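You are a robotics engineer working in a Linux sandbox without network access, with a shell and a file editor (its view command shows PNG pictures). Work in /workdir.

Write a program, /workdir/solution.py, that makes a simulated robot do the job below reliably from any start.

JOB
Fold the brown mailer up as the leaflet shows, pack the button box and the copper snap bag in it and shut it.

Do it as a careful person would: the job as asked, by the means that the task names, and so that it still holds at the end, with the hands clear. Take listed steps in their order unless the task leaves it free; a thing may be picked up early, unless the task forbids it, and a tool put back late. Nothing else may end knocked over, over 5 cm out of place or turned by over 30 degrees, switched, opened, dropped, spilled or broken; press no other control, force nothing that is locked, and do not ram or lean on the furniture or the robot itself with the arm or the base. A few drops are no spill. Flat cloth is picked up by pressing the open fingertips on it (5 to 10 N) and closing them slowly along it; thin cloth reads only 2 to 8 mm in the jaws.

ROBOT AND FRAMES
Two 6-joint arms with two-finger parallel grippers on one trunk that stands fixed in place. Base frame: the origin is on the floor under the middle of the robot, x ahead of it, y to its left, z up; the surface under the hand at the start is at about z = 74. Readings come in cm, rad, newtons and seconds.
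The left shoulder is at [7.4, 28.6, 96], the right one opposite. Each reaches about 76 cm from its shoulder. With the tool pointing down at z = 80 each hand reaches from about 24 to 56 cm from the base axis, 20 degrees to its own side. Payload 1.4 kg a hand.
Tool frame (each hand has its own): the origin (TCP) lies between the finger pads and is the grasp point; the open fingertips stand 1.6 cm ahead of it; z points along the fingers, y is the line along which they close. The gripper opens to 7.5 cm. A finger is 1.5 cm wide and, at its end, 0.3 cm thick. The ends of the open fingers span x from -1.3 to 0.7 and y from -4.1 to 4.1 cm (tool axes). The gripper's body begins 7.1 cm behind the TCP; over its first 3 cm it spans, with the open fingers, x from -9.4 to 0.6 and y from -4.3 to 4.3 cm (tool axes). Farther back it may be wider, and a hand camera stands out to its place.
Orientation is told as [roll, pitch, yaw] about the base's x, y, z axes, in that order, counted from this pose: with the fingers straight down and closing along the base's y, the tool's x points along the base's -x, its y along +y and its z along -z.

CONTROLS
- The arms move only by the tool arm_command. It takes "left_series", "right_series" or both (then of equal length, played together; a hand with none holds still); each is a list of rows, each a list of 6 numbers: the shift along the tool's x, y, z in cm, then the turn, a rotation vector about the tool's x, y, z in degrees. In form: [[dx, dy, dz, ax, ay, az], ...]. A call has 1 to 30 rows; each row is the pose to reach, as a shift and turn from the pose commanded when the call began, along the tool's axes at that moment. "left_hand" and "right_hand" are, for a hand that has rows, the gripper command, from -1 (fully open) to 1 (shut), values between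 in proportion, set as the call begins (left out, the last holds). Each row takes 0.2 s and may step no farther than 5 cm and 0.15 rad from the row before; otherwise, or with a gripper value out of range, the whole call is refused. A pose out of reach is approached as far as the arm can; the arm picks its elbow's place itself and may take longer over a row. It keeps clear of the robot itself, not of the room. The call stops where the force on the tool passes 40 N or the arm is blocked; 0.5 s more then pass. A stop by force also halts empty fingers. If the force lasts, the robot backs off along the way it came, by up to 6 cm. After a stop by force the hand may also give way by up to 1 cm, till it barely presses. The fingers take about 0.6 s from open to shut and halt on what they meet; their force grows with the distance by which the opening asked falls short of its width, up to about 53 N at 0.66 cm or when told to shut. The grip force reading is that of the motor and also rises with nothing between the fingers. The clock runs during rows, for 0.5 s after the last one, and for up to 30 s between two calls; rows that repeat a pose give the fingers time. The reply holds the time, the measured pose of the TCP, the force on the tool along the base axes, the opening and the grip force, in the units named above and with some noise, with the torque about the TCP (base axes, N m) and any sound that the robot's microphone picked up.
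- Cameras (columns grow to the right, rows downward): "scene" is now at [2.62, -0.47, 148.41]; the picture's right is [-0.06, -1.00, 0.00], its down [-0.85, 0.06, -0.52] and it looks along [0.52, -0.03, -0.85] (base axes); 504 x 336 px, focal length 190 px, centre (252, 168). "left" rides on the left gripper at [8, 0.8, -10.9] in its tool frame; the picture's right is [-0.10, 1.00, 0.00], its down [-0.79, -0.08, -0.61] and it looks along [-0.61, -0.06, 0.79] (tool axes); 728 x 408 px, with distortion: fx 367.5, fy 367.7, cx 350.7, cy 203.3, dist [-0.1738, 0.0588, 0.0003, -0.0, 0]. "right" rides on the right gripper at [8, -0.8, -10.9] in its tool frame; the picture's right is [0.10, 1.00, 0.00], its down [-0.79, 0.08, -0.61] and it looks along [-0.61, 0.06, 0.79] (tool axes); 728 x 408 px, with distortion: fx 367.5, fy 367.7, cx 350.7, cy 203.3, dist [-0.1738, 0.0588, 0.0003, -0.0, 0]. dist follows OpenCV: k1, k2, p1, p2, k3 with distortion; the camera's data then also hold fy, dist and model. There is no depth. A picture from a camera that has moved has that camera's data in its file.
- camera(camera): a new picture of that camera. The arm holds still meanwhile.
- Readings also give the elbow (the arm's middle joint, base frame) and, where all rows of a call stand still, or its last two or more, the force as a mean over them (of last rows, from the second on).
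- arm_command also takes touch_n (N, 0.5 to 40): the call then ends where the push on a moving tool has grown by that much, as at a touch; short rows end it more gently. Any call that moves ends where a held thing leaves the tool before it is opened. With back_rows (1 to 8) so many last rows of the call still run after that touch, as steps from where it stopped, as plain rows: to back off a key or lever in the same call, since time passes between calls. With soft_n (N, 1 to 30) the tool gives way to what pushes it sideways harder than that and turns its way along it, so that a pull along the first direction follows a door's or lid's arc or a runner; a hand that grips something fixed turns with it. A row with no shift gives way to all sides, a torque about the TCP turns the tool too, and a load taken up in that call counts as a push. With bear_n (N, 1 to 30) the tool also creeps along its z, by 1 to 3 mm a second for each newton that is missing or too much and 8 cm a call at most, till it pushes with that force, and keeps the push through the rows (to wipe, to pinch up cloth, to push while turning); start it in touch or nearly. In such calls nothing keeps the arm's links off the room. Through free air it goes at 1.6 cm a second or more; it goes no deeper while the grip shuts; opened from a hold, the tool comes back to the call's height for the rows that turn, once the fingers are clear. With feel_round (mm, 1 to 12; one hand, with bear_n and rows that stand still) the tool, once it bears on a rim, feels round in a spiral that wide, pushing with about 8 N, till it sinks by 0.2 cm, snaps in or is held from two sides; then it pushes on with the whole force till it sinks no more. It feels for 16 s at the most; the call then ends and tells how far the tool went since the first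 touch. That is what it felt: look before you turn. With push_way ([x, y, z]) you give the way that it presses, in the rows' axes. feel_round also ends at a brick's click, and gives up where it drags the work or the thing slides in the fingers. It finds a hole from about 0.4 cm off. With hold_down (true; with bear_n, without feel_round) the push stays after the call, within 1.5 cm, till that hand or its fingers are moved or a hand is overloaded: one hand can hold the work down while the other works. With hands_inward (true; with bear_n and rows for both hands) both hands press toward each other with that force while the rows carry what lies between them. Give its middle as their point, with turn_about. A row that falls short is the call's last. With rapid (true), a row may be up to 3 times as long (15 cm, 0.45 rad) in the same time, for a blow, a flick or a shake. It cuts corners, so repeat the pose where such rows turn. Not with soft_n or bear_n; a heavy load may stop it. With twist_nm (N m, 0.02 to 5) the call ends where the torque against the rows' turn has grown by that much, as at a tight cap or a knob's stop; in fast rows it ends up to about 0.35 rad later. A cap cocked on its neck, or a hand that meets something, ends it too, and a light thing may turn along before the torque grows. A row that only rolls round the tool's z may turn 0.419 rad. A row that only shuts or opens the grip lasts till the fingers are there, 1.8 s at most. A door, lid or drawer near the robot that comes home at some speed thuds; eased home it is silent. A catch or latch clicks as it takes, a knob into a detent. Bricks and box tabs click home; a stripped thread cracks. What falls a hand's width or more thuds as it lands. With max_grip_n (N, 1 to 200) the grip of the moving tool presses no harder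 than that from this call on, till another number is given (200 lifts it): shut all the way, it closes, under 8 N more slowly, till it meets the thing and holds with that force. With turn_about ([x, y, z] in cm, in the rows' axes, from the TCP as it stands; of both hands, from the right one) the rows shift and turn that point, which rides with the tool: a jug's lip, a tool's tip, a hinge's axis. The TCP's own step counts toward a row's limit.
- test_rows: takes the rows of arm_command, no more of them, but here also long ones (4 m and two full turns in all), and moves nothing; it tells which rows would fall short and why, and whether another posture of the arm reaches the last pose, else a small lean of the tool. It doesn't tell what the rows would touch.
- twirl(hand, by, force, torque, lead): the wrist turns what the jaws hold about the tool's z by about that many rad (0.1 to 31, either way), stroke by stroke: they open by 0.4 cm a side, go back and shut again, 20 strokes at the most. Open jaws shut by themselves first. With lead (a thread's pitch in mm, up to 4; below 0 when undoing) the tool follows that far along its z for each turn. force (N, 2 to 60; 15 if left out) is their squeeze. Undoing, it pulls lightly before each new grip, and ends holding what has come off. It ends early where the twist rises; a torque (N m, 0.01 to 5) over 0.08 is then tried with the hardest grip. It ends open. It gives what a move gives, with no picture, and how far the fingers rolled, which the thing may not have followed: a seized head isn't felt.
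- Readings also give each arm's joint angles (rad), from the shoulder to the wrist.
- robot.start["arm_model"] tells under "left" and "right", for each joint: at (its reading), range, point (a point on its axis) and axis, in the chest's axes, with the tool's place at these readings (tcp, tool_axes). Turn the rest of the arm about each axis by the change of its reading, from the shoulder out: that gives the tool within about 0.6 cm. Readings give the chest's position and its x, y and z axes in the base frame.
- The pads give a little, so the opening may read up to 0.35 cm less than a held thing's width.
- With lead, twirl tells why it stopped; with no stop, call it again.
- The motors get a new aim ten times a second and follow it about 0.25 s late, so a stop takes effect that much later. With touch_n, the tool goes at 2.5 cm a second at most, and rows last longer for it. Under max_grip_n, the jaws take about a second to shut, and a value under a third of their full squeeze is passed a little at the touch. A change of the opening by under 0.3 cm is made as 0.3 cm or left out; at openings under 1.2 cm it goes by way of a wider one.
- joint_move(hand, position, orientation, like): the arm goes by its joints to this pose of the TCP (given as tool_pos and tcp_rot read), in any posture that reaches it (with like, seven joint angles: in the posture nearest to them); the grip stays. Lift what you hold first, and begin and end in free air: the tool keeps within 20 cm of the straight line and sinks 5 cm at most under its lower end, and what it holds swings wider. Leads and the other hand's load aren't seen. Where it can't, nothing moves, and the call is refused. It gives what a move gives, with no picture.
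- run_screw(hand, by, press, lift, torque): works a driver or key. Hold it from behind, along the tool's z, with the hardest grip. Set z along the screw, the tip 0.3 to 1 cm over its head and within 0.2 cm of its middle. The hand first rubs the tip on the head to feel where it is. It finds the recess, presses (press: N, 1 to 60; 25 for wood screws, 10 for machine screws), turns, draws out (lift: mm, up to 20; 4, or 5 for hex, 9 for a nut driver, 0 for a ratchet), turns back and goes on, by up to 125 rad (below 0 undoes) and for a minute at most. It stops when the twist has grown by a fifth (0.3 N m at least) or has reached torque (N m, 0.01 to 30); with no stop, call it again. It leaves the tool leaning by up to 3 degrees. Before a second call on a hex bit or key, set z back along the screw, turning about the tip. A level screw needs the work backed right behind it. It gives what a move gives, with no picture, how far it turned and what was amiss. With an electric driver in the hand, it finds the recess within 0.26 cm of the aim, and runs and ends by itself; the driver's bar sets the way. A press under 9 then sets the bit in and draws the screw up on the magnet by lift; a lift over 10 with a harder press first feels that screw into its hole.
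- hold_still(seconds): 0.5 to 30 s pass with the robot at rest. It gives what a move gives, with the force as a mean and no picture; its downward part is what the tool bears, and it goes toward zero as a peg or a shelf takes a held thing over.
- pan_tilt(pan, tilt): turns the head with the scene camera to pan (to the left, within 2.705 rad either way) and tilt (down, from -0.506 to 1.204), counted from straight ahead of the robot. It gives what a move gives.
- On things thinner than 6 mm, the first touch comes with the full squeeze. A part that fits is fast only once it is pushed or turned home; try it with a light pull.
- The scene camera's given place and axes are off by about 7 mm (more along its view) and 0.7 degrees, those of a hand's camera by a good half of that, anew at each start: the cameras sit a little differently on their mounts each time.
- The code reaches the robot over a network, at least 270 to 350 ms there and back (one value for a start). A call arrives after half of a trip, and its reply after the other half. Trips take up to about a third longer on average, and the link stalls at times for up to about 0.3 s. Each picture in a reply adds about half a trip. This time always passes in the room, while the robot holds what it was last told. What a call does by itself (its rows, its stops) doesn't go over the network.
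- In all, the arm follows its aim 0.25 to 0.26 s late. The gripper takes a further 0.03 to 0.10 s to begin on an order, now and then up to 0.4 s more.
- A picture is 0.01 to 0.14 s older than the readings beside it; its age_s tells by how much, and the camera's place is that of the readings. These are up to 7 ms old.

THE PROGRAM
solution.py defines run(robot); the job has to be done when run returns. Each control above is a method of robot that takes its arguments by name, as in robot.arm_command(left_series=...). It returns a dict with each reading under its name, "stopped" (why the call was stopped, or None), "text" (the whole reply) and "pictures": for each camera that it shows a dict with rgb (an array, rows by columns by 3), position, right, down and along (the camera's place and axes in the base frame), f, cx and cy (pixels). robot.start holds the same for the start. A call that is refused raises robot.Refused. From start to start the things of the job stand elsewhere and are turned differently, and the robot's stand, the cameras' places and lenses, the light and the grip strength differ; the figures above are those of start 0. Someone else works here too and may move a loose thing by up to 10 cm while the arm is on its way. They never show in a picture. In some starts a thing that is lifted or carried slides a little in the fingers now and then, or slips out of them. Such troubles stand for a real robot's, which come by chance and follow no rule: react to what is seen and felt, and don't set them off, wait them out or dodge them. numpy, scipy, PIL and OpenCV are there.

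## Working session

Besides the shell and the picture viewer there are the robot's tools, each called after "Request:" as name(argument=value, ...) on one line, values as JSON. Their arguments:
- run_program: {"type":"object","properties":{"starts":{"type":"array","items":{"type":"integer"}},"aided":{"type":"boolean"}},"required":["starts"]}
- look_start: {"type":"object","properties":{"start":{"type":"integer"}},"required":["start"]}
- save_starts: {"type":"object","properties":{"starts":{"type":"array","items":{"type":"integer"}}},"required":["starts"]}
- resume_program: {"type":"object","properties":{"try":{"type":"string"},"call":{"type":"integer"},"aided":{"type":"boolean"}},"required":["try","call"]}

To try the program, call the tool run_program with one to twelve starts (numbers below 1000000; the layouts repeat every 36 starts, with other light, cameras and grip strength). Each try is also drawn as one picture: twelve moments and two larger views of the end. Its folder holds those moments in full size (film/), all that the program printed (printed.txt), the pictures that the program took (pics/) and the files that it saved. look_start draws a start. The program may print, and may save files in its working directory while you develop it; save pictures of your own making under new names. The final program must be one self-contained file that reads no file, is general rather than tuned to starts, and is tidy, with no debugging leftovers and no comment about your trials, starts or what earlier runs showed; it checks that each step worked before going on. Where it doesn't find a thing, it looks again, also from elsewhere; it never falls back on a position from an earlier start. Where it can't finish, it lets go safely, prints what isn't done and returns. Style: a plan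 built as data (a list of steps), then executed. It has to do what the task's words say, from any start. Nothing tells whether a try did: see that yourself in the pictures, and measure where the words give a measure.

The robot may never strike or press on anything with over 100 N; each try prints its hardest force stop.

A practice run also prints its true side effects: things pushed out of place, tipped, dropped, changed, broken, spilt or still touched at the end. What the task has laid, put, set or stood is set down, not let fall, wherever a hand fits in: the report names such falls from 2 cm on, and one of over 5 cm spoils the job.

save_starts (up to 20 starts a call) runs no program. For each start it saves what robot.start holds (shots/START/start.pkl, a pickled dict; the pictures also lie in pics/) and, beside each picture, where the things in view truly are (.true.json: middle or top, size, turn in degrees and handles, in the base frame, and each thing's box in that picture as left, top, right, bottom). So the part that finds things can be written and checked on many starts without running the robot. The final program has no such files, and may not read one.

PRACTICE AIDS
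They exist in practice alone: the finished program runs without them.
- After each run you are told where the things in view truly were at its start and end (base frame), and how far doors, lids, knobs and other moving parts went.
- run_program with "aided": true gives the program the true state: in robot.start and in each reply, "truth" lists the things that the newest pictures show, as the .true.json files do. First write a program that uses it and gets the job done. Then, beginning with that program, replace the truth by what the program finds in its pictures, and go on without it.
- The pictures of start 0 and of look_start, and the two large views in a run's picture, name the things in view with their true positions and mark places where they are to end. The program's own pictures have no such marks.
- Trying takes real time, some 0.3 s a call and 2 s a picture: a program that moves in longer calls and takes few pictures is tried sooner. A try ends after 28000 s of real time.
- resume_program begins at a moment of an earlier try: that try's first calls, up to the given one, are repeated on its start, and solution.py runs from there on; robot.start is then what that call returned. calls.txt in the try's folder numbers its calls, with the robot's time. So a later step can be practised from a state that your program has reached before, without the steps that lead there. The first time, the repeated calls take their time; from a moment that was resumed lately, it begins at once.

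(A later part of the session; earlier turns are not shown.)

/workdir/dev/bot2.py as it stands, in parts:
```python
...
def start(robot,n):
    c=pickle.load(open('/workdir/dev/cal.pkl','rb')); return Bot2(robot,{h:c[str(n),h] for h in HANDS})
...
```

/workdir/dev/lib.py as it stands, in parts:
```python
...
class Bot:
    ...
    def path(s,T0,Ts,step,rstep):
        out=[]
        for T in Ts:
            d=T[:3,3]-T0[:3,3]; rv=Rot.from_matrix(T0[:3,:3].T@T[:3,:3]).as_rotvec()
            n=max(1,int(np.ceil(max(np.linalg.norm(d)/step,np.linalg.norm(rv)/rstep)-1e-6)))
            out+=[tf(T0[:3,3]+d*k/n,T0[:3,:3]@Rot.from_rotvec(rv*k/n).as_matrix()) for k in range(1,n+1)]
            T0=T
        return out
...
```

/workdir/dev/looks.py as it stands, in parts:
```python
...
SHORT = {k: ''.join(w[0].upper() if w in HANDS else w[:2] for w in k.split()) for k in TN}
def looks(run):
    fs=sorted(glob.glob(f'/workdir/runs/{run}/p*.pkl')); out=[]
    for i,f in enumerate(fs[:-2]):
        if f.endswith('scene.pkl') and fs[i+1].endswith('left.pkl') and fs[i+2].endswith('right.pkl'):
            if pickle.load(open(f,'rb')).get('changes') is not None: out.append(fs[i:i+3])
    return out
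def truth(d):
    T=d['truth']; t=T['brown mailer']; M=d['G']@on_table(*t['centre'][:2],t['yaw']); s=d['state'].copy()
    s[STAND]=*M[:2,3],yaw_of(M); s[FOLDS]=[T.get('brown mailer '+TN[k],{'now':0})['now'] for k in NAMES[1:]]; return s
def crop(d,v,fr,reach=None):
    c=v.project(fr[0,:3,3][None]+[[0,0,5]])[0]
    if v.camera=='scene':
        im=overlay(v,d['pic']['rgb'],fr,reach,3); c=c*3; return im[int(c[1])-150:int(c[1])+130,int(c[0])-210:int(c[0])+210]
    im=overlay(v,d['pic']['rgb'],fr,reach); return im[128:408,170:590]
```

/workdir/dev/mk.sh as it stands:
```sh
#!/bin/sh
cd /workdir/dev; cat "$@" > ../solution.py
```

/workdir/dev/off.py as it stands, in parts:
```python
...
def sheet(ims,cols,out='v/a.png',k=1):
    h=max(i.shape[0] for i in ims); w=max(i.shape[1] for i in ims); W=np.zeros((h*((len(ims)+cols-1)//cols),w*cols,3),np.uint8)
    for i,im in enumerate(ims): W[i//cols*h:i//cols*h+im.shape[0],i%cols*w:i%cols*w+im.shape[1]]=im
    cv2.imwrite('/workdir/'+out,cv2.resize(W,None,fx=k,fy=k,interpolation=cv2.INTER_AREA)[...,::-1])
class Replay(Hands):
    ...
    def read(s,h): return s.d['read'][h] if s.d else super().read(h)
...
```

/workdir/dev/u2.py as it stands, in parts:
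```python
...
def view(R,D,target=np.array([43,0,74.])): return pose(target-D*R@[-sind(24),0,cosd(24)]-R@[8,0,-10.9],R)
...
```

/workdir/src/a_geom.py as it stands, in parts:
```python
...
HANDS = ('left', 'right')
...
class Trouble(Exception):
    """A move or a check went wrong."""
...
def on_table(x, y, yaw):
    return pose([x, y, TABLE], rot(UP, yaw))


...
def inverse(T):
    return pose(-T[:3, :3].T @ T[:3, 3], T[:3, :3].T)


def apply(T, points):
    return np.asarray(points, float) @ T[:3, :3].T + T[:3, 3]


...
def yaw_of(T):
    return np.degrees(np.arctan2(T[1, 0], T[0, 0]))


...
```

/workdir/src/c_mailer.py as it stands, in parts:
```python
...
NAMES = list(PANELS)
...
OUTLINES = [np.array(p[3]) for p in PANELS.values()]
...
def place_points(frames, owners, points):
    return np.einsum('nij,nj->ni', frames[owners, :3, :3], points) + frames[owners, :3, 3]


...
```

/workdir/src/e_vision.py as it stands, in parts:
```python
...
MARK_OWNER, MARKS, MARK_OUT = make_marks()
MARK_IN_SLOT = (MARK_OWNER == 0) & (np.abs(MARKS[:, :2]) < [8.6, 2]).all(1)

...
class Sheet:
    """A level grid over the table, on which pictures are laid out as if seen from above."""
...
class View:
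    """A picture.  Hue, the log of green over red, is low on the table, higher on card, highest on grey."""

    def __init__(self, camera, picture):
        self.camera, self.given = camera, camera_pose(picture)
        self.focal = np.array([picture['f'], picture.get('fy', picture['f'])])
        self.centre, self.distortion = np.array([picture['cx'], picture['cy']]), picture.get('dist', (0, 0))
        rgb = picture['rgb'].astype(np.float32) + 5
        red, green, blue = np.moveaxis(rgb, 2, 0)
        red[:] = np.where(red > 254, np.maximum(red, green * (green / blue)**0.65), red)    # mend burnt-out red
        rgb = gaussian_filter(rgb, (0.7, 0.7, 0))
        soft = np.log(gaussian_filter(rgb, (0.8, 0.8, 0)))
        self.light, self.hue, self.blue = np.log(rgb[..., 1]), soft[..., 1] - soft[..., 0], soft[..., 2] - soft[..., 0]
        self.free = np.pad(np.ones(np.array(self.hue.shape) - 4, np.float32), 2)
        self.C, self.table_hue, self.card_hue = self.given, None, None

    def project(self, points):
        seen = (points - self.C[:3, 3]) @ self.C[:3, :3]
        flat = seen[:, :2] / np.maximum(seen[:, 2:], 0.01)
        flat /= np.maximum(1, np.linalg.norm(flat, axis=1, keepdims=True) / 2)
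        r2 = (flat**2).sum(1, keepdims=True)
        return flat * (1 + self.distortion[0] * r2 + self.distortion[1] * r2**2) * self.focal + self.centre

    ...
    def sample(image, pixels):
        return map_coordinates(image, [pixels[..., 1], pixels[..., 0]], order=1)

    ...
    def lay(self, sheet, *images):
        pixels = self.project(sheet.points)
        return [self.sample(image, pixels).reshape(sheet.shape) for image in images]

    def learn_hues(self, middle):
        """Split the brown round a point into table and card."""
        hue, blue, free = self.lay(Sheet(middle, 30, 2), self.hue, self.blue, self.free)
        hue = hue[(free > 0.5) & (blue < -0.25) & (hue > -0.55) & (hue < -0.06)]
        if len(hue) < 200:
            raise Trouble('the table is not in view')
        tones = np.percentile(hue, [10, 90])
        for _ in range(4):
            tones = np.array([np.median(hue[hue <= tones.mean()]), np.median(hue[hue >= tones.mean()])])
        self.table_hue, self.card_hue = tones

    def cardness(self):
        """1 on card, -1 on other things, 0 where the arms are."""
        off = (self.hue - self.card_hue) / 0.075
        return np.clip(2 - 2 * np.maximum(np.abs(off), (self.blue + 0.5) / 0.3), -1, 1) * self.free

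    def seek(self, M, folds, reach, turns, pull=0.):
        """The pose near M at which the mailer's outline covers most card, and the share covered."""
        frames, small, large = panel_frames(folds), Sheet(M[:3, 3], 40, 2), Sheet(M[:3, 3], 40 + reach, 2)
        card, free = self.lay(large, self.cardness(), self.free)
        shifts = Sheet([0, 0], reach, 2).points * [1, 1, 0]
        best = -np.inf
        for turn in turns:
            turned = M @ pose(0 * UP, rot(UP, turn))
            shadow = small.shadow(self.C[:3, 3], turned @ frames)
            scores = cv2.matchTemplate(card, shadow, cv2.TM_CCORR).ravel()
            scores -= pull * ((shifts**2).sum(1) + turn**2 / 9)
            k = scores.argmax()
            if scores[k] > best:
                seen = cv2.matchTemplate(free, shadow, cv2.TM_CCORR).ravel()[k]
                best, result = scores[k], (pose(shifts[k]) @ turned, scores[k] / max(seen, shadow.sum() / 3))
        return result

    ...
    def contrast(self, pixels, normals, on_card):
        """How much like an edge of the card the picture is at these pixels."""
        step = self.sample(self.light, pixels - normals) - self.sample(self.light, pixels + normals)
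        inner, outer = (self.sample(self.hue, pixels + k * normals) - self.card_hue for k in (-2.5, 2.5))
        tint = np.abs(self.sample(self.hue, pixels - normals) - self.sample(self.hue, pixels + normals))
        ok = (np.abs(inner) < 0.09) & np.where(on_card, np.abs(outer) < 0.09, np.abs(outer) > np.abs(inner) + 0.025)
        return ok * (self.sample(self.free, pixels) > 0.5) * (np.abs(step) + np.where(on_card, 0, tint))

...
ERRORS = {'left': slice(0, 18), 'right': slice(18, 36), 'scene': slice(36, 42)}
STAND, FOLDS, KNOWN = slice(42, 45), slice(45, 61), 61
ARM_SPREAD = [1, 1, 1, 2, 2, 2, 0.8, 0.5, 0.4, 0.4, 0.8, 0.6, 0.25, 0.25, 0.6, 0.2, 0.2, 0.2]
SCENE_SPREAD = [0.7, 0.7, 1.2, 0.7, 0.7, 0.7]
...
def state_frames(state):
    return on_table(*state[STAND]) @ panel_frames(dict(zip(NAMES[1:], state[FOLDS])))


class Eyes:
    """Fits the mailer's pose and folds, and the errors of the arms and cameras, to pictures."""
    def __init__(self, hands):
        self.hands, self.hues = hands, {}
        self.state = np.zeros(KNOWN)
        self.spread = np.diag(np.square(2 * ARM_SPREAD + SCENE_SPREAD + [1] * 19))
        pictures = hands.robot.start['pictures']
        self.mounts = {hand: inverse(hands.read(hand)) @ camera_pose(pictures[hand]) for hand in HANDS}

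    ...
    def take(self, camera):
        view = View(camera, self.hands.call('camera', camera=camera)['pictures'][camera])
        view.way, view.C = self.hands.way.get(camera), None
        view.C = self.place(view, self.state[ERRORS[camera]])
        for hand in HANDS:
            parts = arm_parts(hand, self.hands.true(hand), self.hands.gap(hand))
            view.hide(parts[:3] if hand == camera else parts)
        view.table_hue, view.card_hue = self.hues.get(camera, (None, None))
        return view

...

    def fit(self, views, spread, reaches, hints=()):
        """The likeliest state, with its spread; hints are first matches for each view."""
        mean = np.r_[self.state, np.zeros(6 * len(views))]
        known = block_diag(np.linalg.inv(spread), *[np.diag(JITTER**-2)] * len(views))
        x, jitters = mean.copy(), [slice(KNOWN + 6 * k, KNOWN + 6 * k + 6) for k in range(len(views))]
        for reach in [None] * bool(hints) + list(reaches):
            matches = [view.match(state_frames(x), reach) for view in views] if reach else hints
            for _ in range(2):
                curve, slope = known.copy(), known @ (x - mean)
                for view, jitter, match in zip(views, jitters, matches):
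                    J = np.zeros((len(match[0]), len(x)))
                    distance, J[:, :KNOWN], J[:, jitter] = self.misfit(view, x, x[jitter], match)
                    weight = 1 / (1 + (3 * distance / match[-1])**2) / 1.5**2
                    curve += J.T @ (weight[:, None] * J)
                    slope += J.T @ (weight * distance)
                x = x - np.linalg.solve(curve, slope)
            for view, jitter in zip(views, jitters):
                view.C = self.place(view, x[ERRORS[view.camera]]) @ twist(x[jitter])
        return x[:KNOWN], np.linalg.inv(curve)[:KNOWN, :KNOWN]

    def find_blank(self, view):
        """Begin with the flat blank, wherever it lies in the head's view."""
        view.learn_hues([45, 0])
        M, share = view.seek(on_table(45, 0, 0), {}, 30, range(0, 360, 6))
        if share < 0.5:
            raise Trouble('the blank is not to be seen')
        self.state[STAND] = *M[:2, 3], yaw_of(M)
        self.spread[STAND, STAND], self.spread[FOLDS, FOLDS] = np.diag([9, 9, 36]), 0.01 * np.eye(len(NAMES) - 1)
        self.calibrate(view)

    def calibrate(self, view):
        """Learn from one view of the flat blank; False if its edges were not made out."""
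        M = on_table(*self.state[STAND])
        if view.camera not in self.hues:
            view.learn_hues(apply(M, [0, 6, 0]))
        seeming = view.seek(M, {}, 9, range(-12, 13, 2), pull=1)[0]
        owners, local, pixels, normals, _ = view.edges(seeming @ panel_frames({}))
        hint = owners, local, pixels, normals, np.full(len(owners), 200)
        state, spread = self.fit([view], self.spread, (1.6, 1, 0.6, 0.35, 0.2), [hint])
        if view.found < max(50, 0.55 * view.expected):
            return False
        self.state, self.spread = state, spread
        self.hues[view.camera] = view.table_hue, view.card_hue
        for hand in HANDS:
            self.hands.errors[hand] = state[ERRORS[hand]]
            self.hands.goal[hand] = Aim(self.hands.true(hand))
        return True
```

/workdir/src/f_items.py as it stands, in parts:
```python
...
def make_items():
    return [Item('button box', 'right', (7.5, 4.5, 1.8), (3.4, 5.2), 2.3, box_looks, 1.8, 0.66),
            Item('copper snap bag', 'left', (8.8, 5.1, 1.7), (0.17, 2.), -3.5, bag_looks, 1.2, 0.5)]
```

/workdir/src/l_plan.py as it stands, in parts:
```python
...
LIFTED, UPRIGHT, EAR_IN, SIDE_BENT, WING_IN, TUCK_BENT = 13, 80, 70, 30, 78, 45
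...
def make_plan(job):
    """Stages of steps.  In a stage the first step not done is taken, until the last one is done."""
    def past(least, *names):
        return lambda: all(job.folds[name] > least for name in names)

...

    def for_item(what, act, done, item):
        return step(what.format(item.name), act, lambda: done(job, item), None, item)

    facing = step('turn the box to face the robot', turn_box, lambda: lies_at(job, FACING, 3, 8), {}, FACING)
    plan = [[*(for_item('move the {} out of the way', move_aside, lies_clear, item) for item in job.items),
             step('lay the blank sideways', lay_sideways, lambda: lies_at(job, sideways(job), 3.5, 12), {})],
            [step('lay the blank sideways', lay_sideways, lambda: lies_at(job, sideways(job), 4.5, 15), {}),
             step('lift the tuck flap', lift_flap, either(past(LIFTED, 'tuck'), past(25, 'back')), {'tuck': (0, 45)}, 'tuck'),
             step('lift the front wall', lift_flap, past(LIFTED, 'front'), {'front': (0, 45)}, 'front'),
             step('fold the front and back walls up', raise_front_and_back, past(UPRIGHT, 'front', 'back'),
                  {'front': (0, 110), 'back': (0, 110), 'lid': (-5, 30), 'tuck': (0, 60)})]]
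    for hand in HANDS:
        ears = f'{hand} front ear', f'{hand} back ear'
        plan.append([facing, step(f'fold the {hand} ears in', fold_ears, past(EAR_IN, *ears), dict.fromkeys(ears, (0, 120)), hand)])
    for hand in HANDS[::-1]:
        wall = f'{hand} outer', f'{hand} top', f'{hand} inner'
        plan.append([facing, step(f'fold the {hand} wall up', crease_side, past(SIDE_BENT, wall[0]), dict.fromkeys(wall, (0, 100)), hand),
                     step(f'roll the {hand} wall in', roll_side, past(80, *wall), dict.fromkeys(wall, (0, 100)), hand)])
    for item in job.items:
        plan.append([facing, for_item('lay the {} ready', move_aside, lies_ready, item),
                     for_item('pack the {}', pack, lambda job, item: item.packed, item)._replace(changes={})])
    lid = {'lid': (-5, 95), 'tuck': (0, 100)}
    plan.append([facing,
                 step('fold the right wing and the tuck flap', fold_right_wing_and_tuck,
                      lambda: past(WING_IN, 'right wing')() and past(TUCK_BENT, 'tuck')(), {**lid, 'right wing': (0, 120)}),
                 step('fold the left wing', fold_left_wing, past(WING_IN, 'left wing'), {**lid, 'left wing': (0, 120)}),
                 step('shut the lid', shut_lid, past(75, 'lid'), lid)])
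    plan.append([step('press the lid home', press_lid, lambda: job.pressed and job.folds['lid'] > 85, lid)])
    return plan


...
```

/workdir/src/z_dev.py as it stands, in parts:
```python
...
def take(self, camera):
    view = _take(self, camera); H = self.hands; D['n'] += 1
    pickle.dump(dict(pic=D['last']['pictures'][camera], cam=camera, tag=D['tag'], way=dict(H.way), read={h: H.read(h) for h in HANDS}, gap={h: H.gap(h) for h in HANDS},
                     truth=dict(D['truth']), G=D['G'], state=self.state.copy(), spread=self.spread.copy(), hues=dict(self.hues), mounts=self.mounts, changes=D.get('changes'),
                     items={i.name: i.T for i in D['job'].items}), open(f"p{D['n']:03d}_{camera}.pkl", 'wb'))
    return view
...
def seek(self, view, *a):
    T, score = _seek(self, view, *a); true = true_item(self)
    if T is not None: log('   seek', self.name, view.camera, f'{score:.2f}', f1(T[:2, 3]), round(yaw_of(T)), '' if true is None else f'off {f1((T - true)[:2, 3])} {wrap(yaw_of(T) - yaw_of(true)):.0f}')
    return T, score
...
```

```bash
cd /workdir; cp -r src /tmp/src_before_track; python3 - <<'E'
p='src/e_vision.py'; s=open(p).read()
s=s.replace('''        self.C, self.table_hue, self.card_hue = self.given, None, None
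''','''        self.tones = np.stack([self.blue - 3.2 * self.hue + 0.09 * soft[..., 1], self.hue - 0.06 * soft[..., 1]])
        self.C, self.table_hue, self.card = self.given, None, None
''')
s=s.replace('''    """A picture.  Hue, the log of green over red, is low on the table, higher on card, highest on grey."""
''','''    """A picture.  Hue, the log of green over red, is low on the table, higher on card, highest on grey.

    Of the two tones, which shade hardly changes, one is higher on wood than on card, the other on grey.
    """
''')
a=s.index('    def learn_hues'); b=s.index('    def seek(self, M')
s=s[:a]+'''    def learn_colours(self, middle):
        """Split the brown round a point into table and card; gives the table's hue and the card's tones."""
        hue, blue, free, *tones = self.lay(Sheet(middle, 30, 2), self.hue, self.blue, self.free, *self.tones)
        brown = (free > 0.5) & (blue < -0.25) & (hue > -0.55) & (hue < -0.06)
        if brown.sum() < 200:
            raise Trouble('the table is not in view')
        table, card = np.percentile(hue[brown], [10, 90])
        for _ in range(4):
            table, card = (np.median(hue[brown & (s * (hue - (table + card) / 2) >= 0)]) for s in (-1, 1))
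        return table, np.array([np.median(tone[brown & (np.abs(hue - card) < 0.02)]) for tone in tones])

    def use_colours(self, table_hue, card_tones):
        """Mark the card with 1, other things with -1 and the arms with 0."""
        wood, grey = self.tones - card_tones[:, None, None]
        self.table_hue = table_hue
        self.card = np.clip(np.minimum(0.12 - np.abs(wood), 0.07 - grey) / 0.04, -1, 1) * self.free

    def cover(self, frames):
        """By how many square cm the card within the mailer's outline outweighs other things."""
        corners = (self.project(place_points(frames, CORNER_OWNER, CORNERS)) * 16).astype(np.int32)
        mask = np.zeros(self.card.shape, np.uint8)
        for i in range(len(NAMES)):
            cv2.fillPoly(mask, [corners[CORNER_OWNER == i]], 1, shift=4)
        scale = np.linalg.norm(frames[0, :3, 3] - self.C[:3, 3]) / self.focal[0]
        return cv2.mean(self.card, mask)[0] * cv2.countNonZero(mask) * scale**2

'''+s[b:]
s=s.replace("self.lay(large, self.cardness(), self.free)","self.lay(large, self.card, self.free)")
a=s.index("        inner, outer = (self.sample(self.hue"); b=s.index("        return ok * (self.sample")
s=s[:a]+'''        inner, outer = (self.sample(self.card, pixels + k * normals) for k in (-2.5, 2.5))
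        tint = np.abs(self.sample(self.tones[0], pixels - normals) - self.sample(self.tones[0], pixels + normals))
        ok = (inner > -0.5) & (on_card | (outer < inner - 0.3))
'''+s[b:]
s=s.replace('''MARK_IN_SLOT = ''','''CORNER_OWNER = np.repeat(np.arange(len(NAMES)), [len(outline) for outline in OUTLINES])
CORNERS = np.pad(np.vstack(OUTLINES), [(0, 0), (0, 1)])
MARK_IN_SLOT = ''')
s=s.replace("self.hands, self.hues = hands, {}","self.hands, self.colours = hands, {}")
s=s.replace('''        view.table_hue, view.card_hue = self.hues.get(camera, (None, None))
''','''        if camera in self.colours:
            view.use_colours(*self.colours[camera])
''')
s=s.replace("        view.learn_hues([45, 0])\n","        view.use_colours(*view.learn_colours([45, 0]))\n")
s=s.replace('''        if view.camera not in self.hues:
            view.learn_hues(apply(M, [0, 6, 0]))
''','''        colours = self.colours.get(view.camera) or view.learn_colours(apply(M, [0, 6, 0]))
        view.use_colours(*colours)
''')
s=s.replace("self.hues[view.camera] = view.table_hue, view.card_hue","self.colours[view.camera] = colours")
s+='''
    def climb(self, views, start, ranges):
        """From a guess, the pose and folds at which the mailer's outline covers most card in all views."""
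        def worth(state):
            frames = state_frames(state)
            return sum(view.cover(frames) for view in views) - 0.03 * np.abs(state - start)[FOLDS].sum()

        state, folds = start.copy(), dict(zip(NAMES[1:], start[FOLDS]))
        M = views[0].seek(on_table(*start[STAND]), folds, 14, range(-24, 25, 3), pull=0.3)[0]
        state[STAND] = *M[:2, 3], yaw_of(M)
        for size in (1, 0.4):
            scans = [(i, state[i] + size * unit_step * np.arange(-2, 3))
                     for i, unit_step in enumerate((0.5, 0.5, 1.5), STAND.start)]
            scans += [(i, np.arange(*span, 8) if size == 1 else np.clip(state[i] + np.arange(-9, 10, 3), *span))
                      for i, span in ranges.items()]
            for i, values in scans:
                state = max([state] + [np.where(np.arange(KNOWN) == i, value, state) for value in values], key=worth)
        return state, worth(state)

    def track(self, views, changes):
        """Follow the mailer, views[0] being the head's; changes: name of a fold -> the angle it should have now."""
        hoped, ranges = self.state.copy(), {}
        doubts = np.r_[1, 1, 3, [0.1 if 'top' in name else 2 for name in NAMES[1:]]]
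        for name, angle in changes.items():
            i = FOLDS.start + NAMES.index(name) - 1
            hoped[i], doubts[i - STAND.start] = angle, 5
            ranges[i] = min(angle, self.state[i], 10) - 10, max(angle, self.state[i]) + 25
        guesses = [hoped, self.state] if changes else [hoped]
        before, self.state = self.state, max((self.climb(views, guess, ranges) for guess in guesses), key=lambda r: r[1])[0]
        self.coarse = self.state.copy()
        spread = block_diag(self.spread[:STAND.start, :STAND.start], np.diag(doubts**2))
        self.state[STAND.start:] = self.fit(views, spread, (1, 0.6, 0.35, 0.25))[0][STAND.start:]
'''
open(p,'w').write(s)
p='src/z_dev.py'; s=open(p).read(); s=s.replace('hues=dict(self.hues)','colours=dict(self.colours)'); open(p,'w').write(s)
p='src/l_plan.py'; s=open(p).read()
s=s.replace("{'tuck': (0, 45)}","{'tuck': 18}").replace("{'front': (0, 45)}","{'front': 18}").replace("{'front': (0, 110), 'back': (0, 110), 'lid': (-5, 30), 'tuck': (0, 60)}","{'front': 88, 'back': 87}")
s=s.replace("dict.fromkeys(ears, (0, 120))","dict.fromkeys(ears, 84)").replace("past(SIDE_BENT, wall[0]), dict.fromkeys(wall, (0, 100))","past(SIDE_BENT, wall[0]), dict.fromkeys(wall[:2], 49)").replace("dict.fromkeys(wall, (0, 100))","dict.fromkeys(wall, 90)")
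s=s.replace("    lid = {'lid': (-5, 95), 'tuck': (0, 100)}\n","    lid = {'lid': 90, 'tuck': 89}\n").replace("{**lid, 'right wing': (0, 120)}","{'tuck': 50, 'right wing': 94}").replace("{**lid, 'left wing': (0, 120)}","{'left wing': 90}")
open(p,'w').write(s)
E
cat > dev/v8.py <<'E'
exec(open('/workdir/dev/off.py').read())
COL={}
def colours(run):
    if run not in COL:
        COL[run]={}; src=run
        while not glob.glob(src+'/p001*'): src=sorted(r for r in glob.glob('/workdir/runs/*_'+run.split('_')[-1]) if glob.glob(r+'/p001*'))[-1]
        for f in sorted(glob.glob(src+'/p00[123]*.pkl')):
            d,E,v=load(f,{}); COL[run][d['cam']]=v.learn_colours([45,0] if d['cam']=='scene' else apply(on_table(*d['state'][STAND]),[0,6,0]))
    return COL[run]
def load(f,col=None):
    d=pickle.load(open(f,'rb')); H=Replay.__new__(Replay); H.d=d; H.way=d['way']; H.command=dict(d['read']); H.errors={h:d['state'][ERRORS[h]] for h in HANDS}
    E=Eyes.__new__(Eyes); E.hands,E.state,E.spread,E.mounts=H,d['state'].copy(),d['spread'].copy(),d['mounts']
    E.colours=dict(col if col is not None else d.get('colours') or colours(os.path.dirname(f)))
    return d,E,E.take(d['cam'])
def ortho(d,v,S): return np.stack(v.lay(S,*np.moveaxis(d['pic']['rgb'].astype(np.float32),2,0)),-1).astype(np.uint8)
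E
cat > dev/w6.py <<'E'
exec(open('/workdir/dev/looks.py').read())
class Dummy: items=make_items()
CH={s.what:s.changes for st in make_plan(Dummy()) for s in st}
f1=lambda v:','.join(f'{x:.1f}' for x in v)
def errs(est,s,lim):
    off=inverse(on_table(*s[STAND]))@on_table(*est[STAND]); e=dict(zip(NAMES[1:],(est-s)[FOLDS]))
    for h in HANDS: e[h+' inner']+=e.pop(h+' top')
    return np.r_[off[:2,3],yaw_of(off)],{SHORT[k]:round(v) for k,v in e.items() if abs(v)>lim*(2 if 'ear' in k or 'inner' in k else 1)}
ALL=[]; ims=[]
for run in sys.argv[1].split(','):
    prev=None; print(run)
    for k,fs in enumerate(looks(run)):
        X3=[load(f) for f in fs]; d,E,_=X3[2]; s=truth(d)
        if prev is not None:
            E.state[FOLDS]=prev[0][FOLDS]
            if np.allclose(d['state'][STAND],prev[1][STAND],atol=.05): E.state[STAND]=prev[0][STAND]
        t=time.time(); V=[x[2] for x in X3]; E.track(V,CH[d['tag']]); prev=E.state.copy(),s
        o,w=errs(E.state,s,4); oc,wc=errs(E.coarse,s,9); ALL.append(o); bad=w or (abs(o)>[.45,.45,1.6]).any()
        if bad or len(sys.argv)>2: print(' ',k,d['tag'][:24],f1(o),w,'| coarse',f1(oc),wc,'|',' '.join(f'{v.found}/{v.expected}' for v in V),f'{time.time()-t:.1f}s')
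        if len(sys.argv)>3 and k in eval(sys.argv[3]): ims+=[crop(x[0],x[2],state_frames(E.state),.3) for x in X3]
ALL=np.array(ALL); print(np.median(ALL,0),np.median(abs(ALL),0),np.percentile(abs(ALL),90,0))
if ims: sheet(ims,3)
E
python3 dev/w6.py 089_start9,089_start22 1
```

```text
089_start9
  0 lay the blank sideways -0.2,-0.1,-0.4 {} | coarse -0.4,-0.2,-1.0 {} | 293/324 209/234 202/230 0.4s
  1 lift the tuck flap -0.1,-0.1,-0.4 {} | coarse -0.2,-0.1,-0.4 {} | 292/324 211/233 202/228 0.4s
  2 lift the front wall -0.2,-0.1,-0.6 {} | coarse -0.2,-0.2,-1.0 {} | 293/324 210/233 205/235 0.4s
  3 fold the front and back  -0.1,-0.0,-0.2 {'Lbaea': 8, 'Lfrea': 9, 'Rfrea': 12} | coarse -0.2,-0.0,-0.7 {} | 78/106 264/299 228/248 0.4s
  4 turn the box to face the -0.2,0.0,-0.6 {'Rfrea': 9} | coarse -0.2,0.1,-0.2 {} | 363/396 330/404 129/156 0.3s
  5 turn the box to face the -0.0,0.0,-0.7 {} | coarse -0.0,0.2,-0.7 {} | 388/411 240/284 241/269 0.3s
  6 fold the left ears in -0.0,-0.1,-0.7 {} | coarse -0.0,-0.2,-0.7 {} | 391/407 303/341 259/304 0.5s
  7 fold the right ears in -0.1,-0.0,-0.7 {} | coarse 0.1,0.0,-0.8 {} | 369/381 330/376 306/360 0.5s
  8 fold the right wall up 0.0,-0.1,-0.5 {} | coarse 0.1,-0.1,-0.7 {} | 341/360 357/399 284/313 0.5s
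  9 roll the right wall in 0.0,-0.1,-0.3 {} | coarse 0.1,-0.3,-1.1 {} | 294/308 288/326 295/336 0.6s
  10 fold the left wall up -0.1,-0.2,-0.0 {} | coarse -0.1,-0.2,0.6 {} | 291/295 263/287 338/359 0.5s
  11 roll the left wall in -0.0,-0.2,0.5 {'fr': 4, 'Lin': -130, 'Lbaea': -9} | coarse -0.0,-0.2,0.3 {'Lin': -128} | 246/275 281/336 224/253 0.6s
  12 pack the button box -0.0,-0.3,0.3 {'fr': 4, 'Lin': -131, 'Lbaea': -10} | coarse -0.0,-0.2,-0.4 {'Lin': -130} | 254/276 281/337 224/250 0.4s
  13 pack the copper snap bag -0.0,-0.2,0.4 {'Lin': -131, 'Lbaea': -10} | coarse -0.0,-0.3,-0.3 {'Lin': -131} | 248/276 285/340 223/253 0.3s
  14 fold the right wing and  -0.1,-0.2,0.0 {'fr': 4, 'Lin': -131, 'Lbaea': -10} | coarse -0.0,-0.2,0.1 {'Lin': -131} | 267/292 286/334 235/268 0.4s
  15 fold the left wing -0.1,-0.2,0.7 {'fr': 5, 'Lin': -131, 'Lbaea': -10} | coarse -0.1,-0.2,0.6 {'Lin': -131} | 216/248 285/333 234/266 0.4s
  16 shut the lid 0.0,-0.5,0.1 {'fr': 6, 'Lin': -131, 'Lbaea': -10} | coarse -0.0,-0.4,2.2 {'Lin': -131} | 174/212 254/300 237/252 0.4s
  17 press the lid home 0.3,-0.1,0.4 {'fr': 6, 'li': 5, 'Lin': -130, 'Lbaea': -10} | coarse 0.3,0.0,1.3 {'Lin': -131} | 176/217 256/314 240/259 0.5s
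089_start22
  0 lay the blank sideways 0.0,0.0,-0.2 {} | coarse -0.0,-0.0,-0.4 {} | 319/325 200/227 204/235 0.3s
  1 lift the tuck flap 0.0,0.1,-0.1 {} | coarse 0.0,0.1,-0.2 {} | 320/325 204/230 209/234 0.4s
  2 lift the front wall 0.1,0.0,-0.2 {} | coarse 0.0,-0.0,-0.1 {} | 318/325 198/228 214/238 0.5s
  3 fold the front and back  0.1,0.1,0.1 {'Lfrea': 11, 'Rfrea': 12} | coarse 0.1,0.1,-0.3 {} | 128/138 275/318 218/250 0.6s
  4 turn the box to face the 0.2,0.1,0.9 {} | coarse 0.4,0.2,1.3 {} | 369/383 356/396 136/168 0.3s
  5 turn the box to face the 0.1,0.0,0.3 {} | coarse 0.2,-0.1,0.7 {} | 407/412 249/270 262/285 0.3s
  6 fold the left ears in 0.1,-0.1,0.2 {} | coarse 0.1,-0.3,-0.2 {} | 405/408 302/322 266/305 0.5s
  7 fold the right ears in 0.0,-0.0,0.4 {} | coarse -0.1,-0.2,0.8 {} | 376/380 349/376 335/376 0.5s
  8 fold the right wall up 0.0,-0.0,0.6 {} | coarse 0.0,0.1,0.5 {} | 362/368 375/403 296/328 0.5s
  9 roll the right wall in -0.1,-0.4,-1.2 {'Rin': 9} | coarse -0.0,-0.6,-2.4 {} | 300/304 275/320 272/347 0.6s
  10 fold the left wall up 0.0,-0.2,0.8 {} | coarse 0.0,-0.3,0.7 {} | 283/293 242/280 310/357 0.5s
  11 roll the left wall in -0.0,-0.2,0.8 {'fr': 4, 'Lbaea': -9, 'Rbaea': -9} | coarse -0.0,-0.4,0.6 {} | 213/221 278/301 274/298 0.6s
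  12 turn the box to face the 0.1,-0.1,1.1 {'Lbaea': -9, 'Rbaea': -9} | coarse 0.1,-0.2,0.6 {} | 211/213 269/277 285/300 0.4s
  13 pack the button box 0.1,-0.0,0.3 {'Lbaea': -10, 'Rbaea': -9} | coarse 0.1,-0.1,-0.1 {} | 208/211 262/274 254/291 0.3s
  14 pack the copper snap bag 0.1,0.0,0.4 {'Lbaea': -9, 'Rbaea': -9} | coarse 0.1,-0.1,0.3 {} | 205/209 245/269 257/290 0.3s
  15 fold the right wing and  0.1,-0.1,0.5 {'Lbaea': -9, 'Rbaea': -9} | coarse 0.2,-0.3,-0.1 {} | 201/207 247/267 243/301 0.4s
  16 fold the left wing 0.0,-0.0,0.6 {'Lbaea': -9, 'Rou': 4, 'Rbaea': -9} | coarse 0.1,-0.1,1.4 {} | 172/180 265/283 238/297 0.4s
  17 shut the lid 0.1,0.0,0.6 {'fr': 5, 'tu': -13, 'Lbaea': -9, 'Rou': 7, 'Rbaea': -10} | coarse 0.1,0.1,0.7 {'tu': -12} | 184/192 247/276 212/244 0.5s
  18 press the lid home 0.4,-0.3,1.5 {'tu': -4, 'Lbaea': -9, 'Rou': 9, 'Rbaea': -11} | coarse 0.4,-0.3,1.2 {} | 171/175 248/262 249/272 0.5s
[ 0.01 -0.08  0.18] [0.07 0.09 0.44] [0.18 0.26 0.85]
```

```bash
cd /workdir; python3 - <<'E'
p='src/e_vision.py'; s=open(p).read()
a=s.index('    def climb')
s=s[:a]+'''    def climb(self, views, guess, ranges):
        """From a guess, the pose and folds at which the mailer's outline covers most card in all views."""
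        def worth(state):
            frames = state_frames(state)
            return sum(view.cover(frames) for view in views) - 0.15 * np.abs(state - guess)[FOLDS].sum()

        state, folds = guess.copy(), dict(zip(NAMES[1:], guess[FOLDS]))
        M = views[0].seek(on_table(*guess[STAND]), folds, 14, range(-24, 25, 3), pull=0.3)[0]
        state[STAND] = *M[:2, 3], yaw_of(M)
        for size in (1, 0.4):
            scans = [(i, state[i] + size * step * np.arange(-2, 3)) for i, step in enumerate((0.5, 0.5, 1.5), STAND.start)]
            scans += [(i, np.arange(*span, 8) if size == 1 else np.clip(state[i] + np.arange(-9, 10, 3), *span))
                      for i, span in ranges.items()]
            for i, values in scans:
                state = max([state] + [np.where(np.arange(KNOWN) == i, value, state) for value in values], key=worth)
        return state

    def refine(self, views, state, doubts):
        """Fit the edges, leaving the errors as they are known; gives how well it all fits, and the state."""
        for hand in HANDS:
            if state[FOLD[f'{hand} outer']] > ROLLED:
                locked = [FOLD[name] for name in NAMES if name in ('front', 'back') or hand in name and 'wing' not in name]
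                state[locked], doubts = 89.5, np.where(np.isin(range(KNOWN), locked), 0.01, doubts)
        spread = block_diag(self.spread[:STAND.start, :STAND.start], np.diag(doubts[STAND.start:]**2))
        cameras = [view.C for view in views]
        fitted = self.fit(views, state, spread, (1, 0.6, 0.35, 0.25))[0]
        worth = sum(view.cover(state_frames(fitted)) + view.found - 0.7 * view.expected for view in views)
        for view, C in zip(views, cameras):
            view.C = C
        return worth, np.r_[state[:STAND.start], fitted[STAND.start:]]

    def track(self, views, changes):
        """Follow the mailer, views[0] being the head's; changes: name of a fold -> the angle it should have now."""
        hoped, ranges, doubts = self.state.copy(), {}, np.full(KNOWN, 2.)
        for name, angle in changes.items():
            i = FOLD[name]
            hoped[i], doubts[i] = angle, 5
            ranges[i] = min(angle - 10, self.state[i] - 10, 0), max(angle, self.state[i]) + 25
        doubts[[FOLD[f'{hand} top'] for hand in HANDS]] = 0.01
        self.found = [self.refine(views, self.climb(views, guess, ranges), doubts) for guess in (hoped, self.state)[:1 + bool(changes)]]
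        self.state = max(self.found, key=lambda option: option[0])[1]
'''
s=s.replace("ARM_SPREAD =","FOLD = dict(zip(NAMES[1:], range(FOLDS.start, FOLDS.stop)))\nROLLED = 75     # a side wall springs back from this angle unless it has clicked home\nARM_SPREAD =")
s=s.replace("def fit(self, views, spread, reaches, hints=()):","def fit(self, views, state, spread, reaches, hints=()):").replace("mean = np.r_[self.state, np.zeros(6 * len(views))]","mean = np.r_[state, np.zeros(6 * len(views))]").replace("self.fit([view], self.spread,","self.fit([view], self.state, self.spread,")
open(p,'w').write(s)
p='src/l_plan.py'; s=open(p).read()
s=s.replace("{'front': 88, 'back': 87}","{'front': 88, 'back': 87, **{name: -10 for name in NAMES if 'ear' in name}}").replace("past(80, *wall)","past(ROLLED, wall[0])")
open(p,'w').write(s)
p='dev/w6.py'; s=open(p).read()
s=s.replace("oc,wc=errs(E.coarse,s,9); ","").replace("'| coarse',f1(oc),wc,","'|',[(round(a),errs(b,s,12)[1]) for a,b in E.found],")
open(p,'w').write(s)
E
python3 dev/w6.py 089_start9,089_start22,089_start0,089_start24,089_start12,077_start7,077_start19
```

```text
089_start9
  16 shut the lid 0.0,-0.1,-0.1 {'tu': -12} | [(819, {}), (301, {'li': -60, 'tu': -83})] | 58/104 137/341 109/243 0.6s
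  17 press the lid home 0.3,0.4,0.4 {'li': 6, 'tu': -13} | [(798, {'tu': -12}), (799, {'tu': -13})] | 160/166 259/300 276/301 0.6s
089_start22
  17 shut the lid 0.1,-0.1,0.5 {'tu': -14} | [(886, {'tu': -14}), (752, {'li': -47, 'tu': -92})] | 97/100 258/303 244/312 0.6s
  18 press the lid home 0.3,-0.2,1.0 {'li': 5, 'tu': -14} | [(876, {'tu': -14}), (862, {'tu': -15})] | 157/164 259/284 277/308 0.6s
089_start0
089_start24
089_start12
  6 turn the box to face the -12.5,1.3,8.3 {'fr': 6, 'li': -8, 'tu': 77} | [(-223, {'tu': 77})] | 77/353 7/256 29/232 0.3s
  7 turn the box to face the -7.4,-1.4,15.8 {'fr': 20, 'ba': 8, 'li': -10, 'tu': 77} | [(45, {'fr': 20, 'tu': 77})] | 68/324 67/272 38/271 0.3s
  8 turn the box to face the 0.0,-0.2,0.1 {'li': -7, 'tu': 77} | [(1701, {'tu': 77})] | 337/408 222/258 229/269 0.3s
  9 fold the left ears in 0.1,-0.2,-0.0 {'li': -8, 'tu': 75} | [(1571, {'tu': 75}), (1524, {'tu': 75, 'Lfrea': -89})] | 319/401 203/250 191/258 0.7s
  10 fold the left ears in 0.1,-0.2,0.1 {'li': -7, 'tu': 74} | [(1602, {'tu': 74}), (1604, {'tu': 74})] | 320/398 261/290 233/290 0.6s
  11 fold the left ears in -0.0,-0.2,0.0 {'li': -5, 'tu': 72, 'Rwi': 5} | [(1644, {'tu': 72}), (1624, {'tu': 72})] | 353/419 253/275 241/294 0.7s
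  12 fold the right ears in 0.0,-0.1,-0.5 {'tu': 71} | [(1668, {'tu': 71}), (1614, {'tu': 71, 'Rfrea': -89})] | 349/420 285/325 224/269 0.7s
  13 fold the right wall up 0.1,-0.1,-0.0 {'tu': 72} | [(1646, {'tu': 72}), (1533, {'tu': 72, 'Rou': 14})] | 327/386 321/366 227/315 0.7s
  14 roll the right wall in -0.0,-0.1,-0.3 {'tu': 71} | [(1249, {'tu': 71, 'Rin': 75}), (1587, {'tu': 71})] | 345/387 290/322 267/330 0.7s
  15 roll the right wall in 0.1,-0.1,0.9 {'tu': 72} | [(1437, {'tu': 72, 'Rin': 62}), (1497, {'tu': 72})] | 309/372 278/340 209/321 0.7s
  16 roll the right wall in 0.2,-0.1,0.3 {'tu': 73} | [(1289, {'tu': 72, 'Rin': 70}), (1535, {'tu': 73})] | 306/376 282/318 246/319 0.7s
  17 roll the right wall in 0.2,-0.1,0.7 {'tu': 73} | [(1394, {'tu': 73, 'Rin': 62}), (1560, {'tu': 73})] | 317/377 269/309 248/318 0.7s
  18 roll the right wall in 0.1,-0.1,0.1 {'tu': 74} | [(1329, {'tu': 73, 'Rin': 70}), (1543, {'tu': 74})] | 309/377 266/302 253/319 0.7s
  19 roll the right wall in 0.2,-0.1,0.1 {'tu': 75, 'Lwi': -5} | [(1350, {'tu': 74, 'Rin': 66}), (1546, {'tu': 75})] | 323/376 258/300 233/313 0.7s
  20 turn the box to face the 0.1,-0.2,0.5 {'tu': 73} | [(1539, {'tu': 73})] | 330/388 298/339 258/322 0.3s
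077_start7
077_start19
[ 0.02 -0.05  0.05] [0.07 0.08 0.26] [0.14 0.19 0.74]
```

```bash
cd /workdir && ls && wc -l src/*.py && cat mk.sh && ls dev && ls runs | tail -20
```

```text
dev
kin.py
lay.py
lg.sh
mk.sh
pics
runs
shots
solution.py
src
start0
v
x.sh
  115 src/a_geom.py
  182 src/b_arm.py
   74 src/c_mailer.py
  101 src/d_hands.py
  353 src/e_vision.py
   68 src/f_items.py
  151 src/g_job.py
  119 src/h_place.py
  179 src/i_walls.py
  140 src/j_pack.py
  102 src/k_lid.py
   86 src/l_plan.py
  124 src/z_dev.py
 1794 total
#!/bin/sh
# mk.sh [lines to append]: development build
cd /workdir; cat src/[a-z]_*.py > solution.py; for l in "$@"; do echo "$l" >> solution.py; done; python3 -m pyflakes solution.py 2>/dev/null | grep -v redefinition | head; python3 -c "exec(open('solution.py').read())"
arm.py
bot2.py
bot3.py
cal.pkl
cam.py
dry.py
e1.py
e10.py
e11.py
e12.py
e13.py
e14.py
e15.py
e16.py
e17.py
e18.py
e2.py
e3.py
e4.py
e5.py
e6.py
e7.py
e8.py
e9.py
fit.py
g1.py
lay2.py
lay3.py
lib.py
looks.py
mk.sh
model.py
mont.py
off.py
pk.py
pnp.pkl
self.pkl
shape.py
show.sh
st.py
states
steps.py
t1.py
t10.py
t11.py
t12.py
t13.py
t14.py
t15.py
t16.py
t17.py
t18.py
t2.py
t3.py
t4.py
t5.py
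t6.py
t7.py
t8.py
t9.py
tr.py
u1.py
u2.py
u3.py
u4.py
u5.py
u6.py
v1.py
v2.py
v3.py
v4.py
v5.py
v6.py
v7.py
v8.py
v9.py
w1.py
w2.py
w3.py
w4.py
w5.py
w6.py
x1.py
x2.py
x3.py
x4.py
zoom.py
082_start31
083_start7
084_start7
085_start7
086_start0
086_start12
086_start24
086_start3
087_start24
088_start7
089_start0
089_start12
089_start22
089_start24
089_start3
089_start9
090_start24
091_start24
092_start24
093_start24
```

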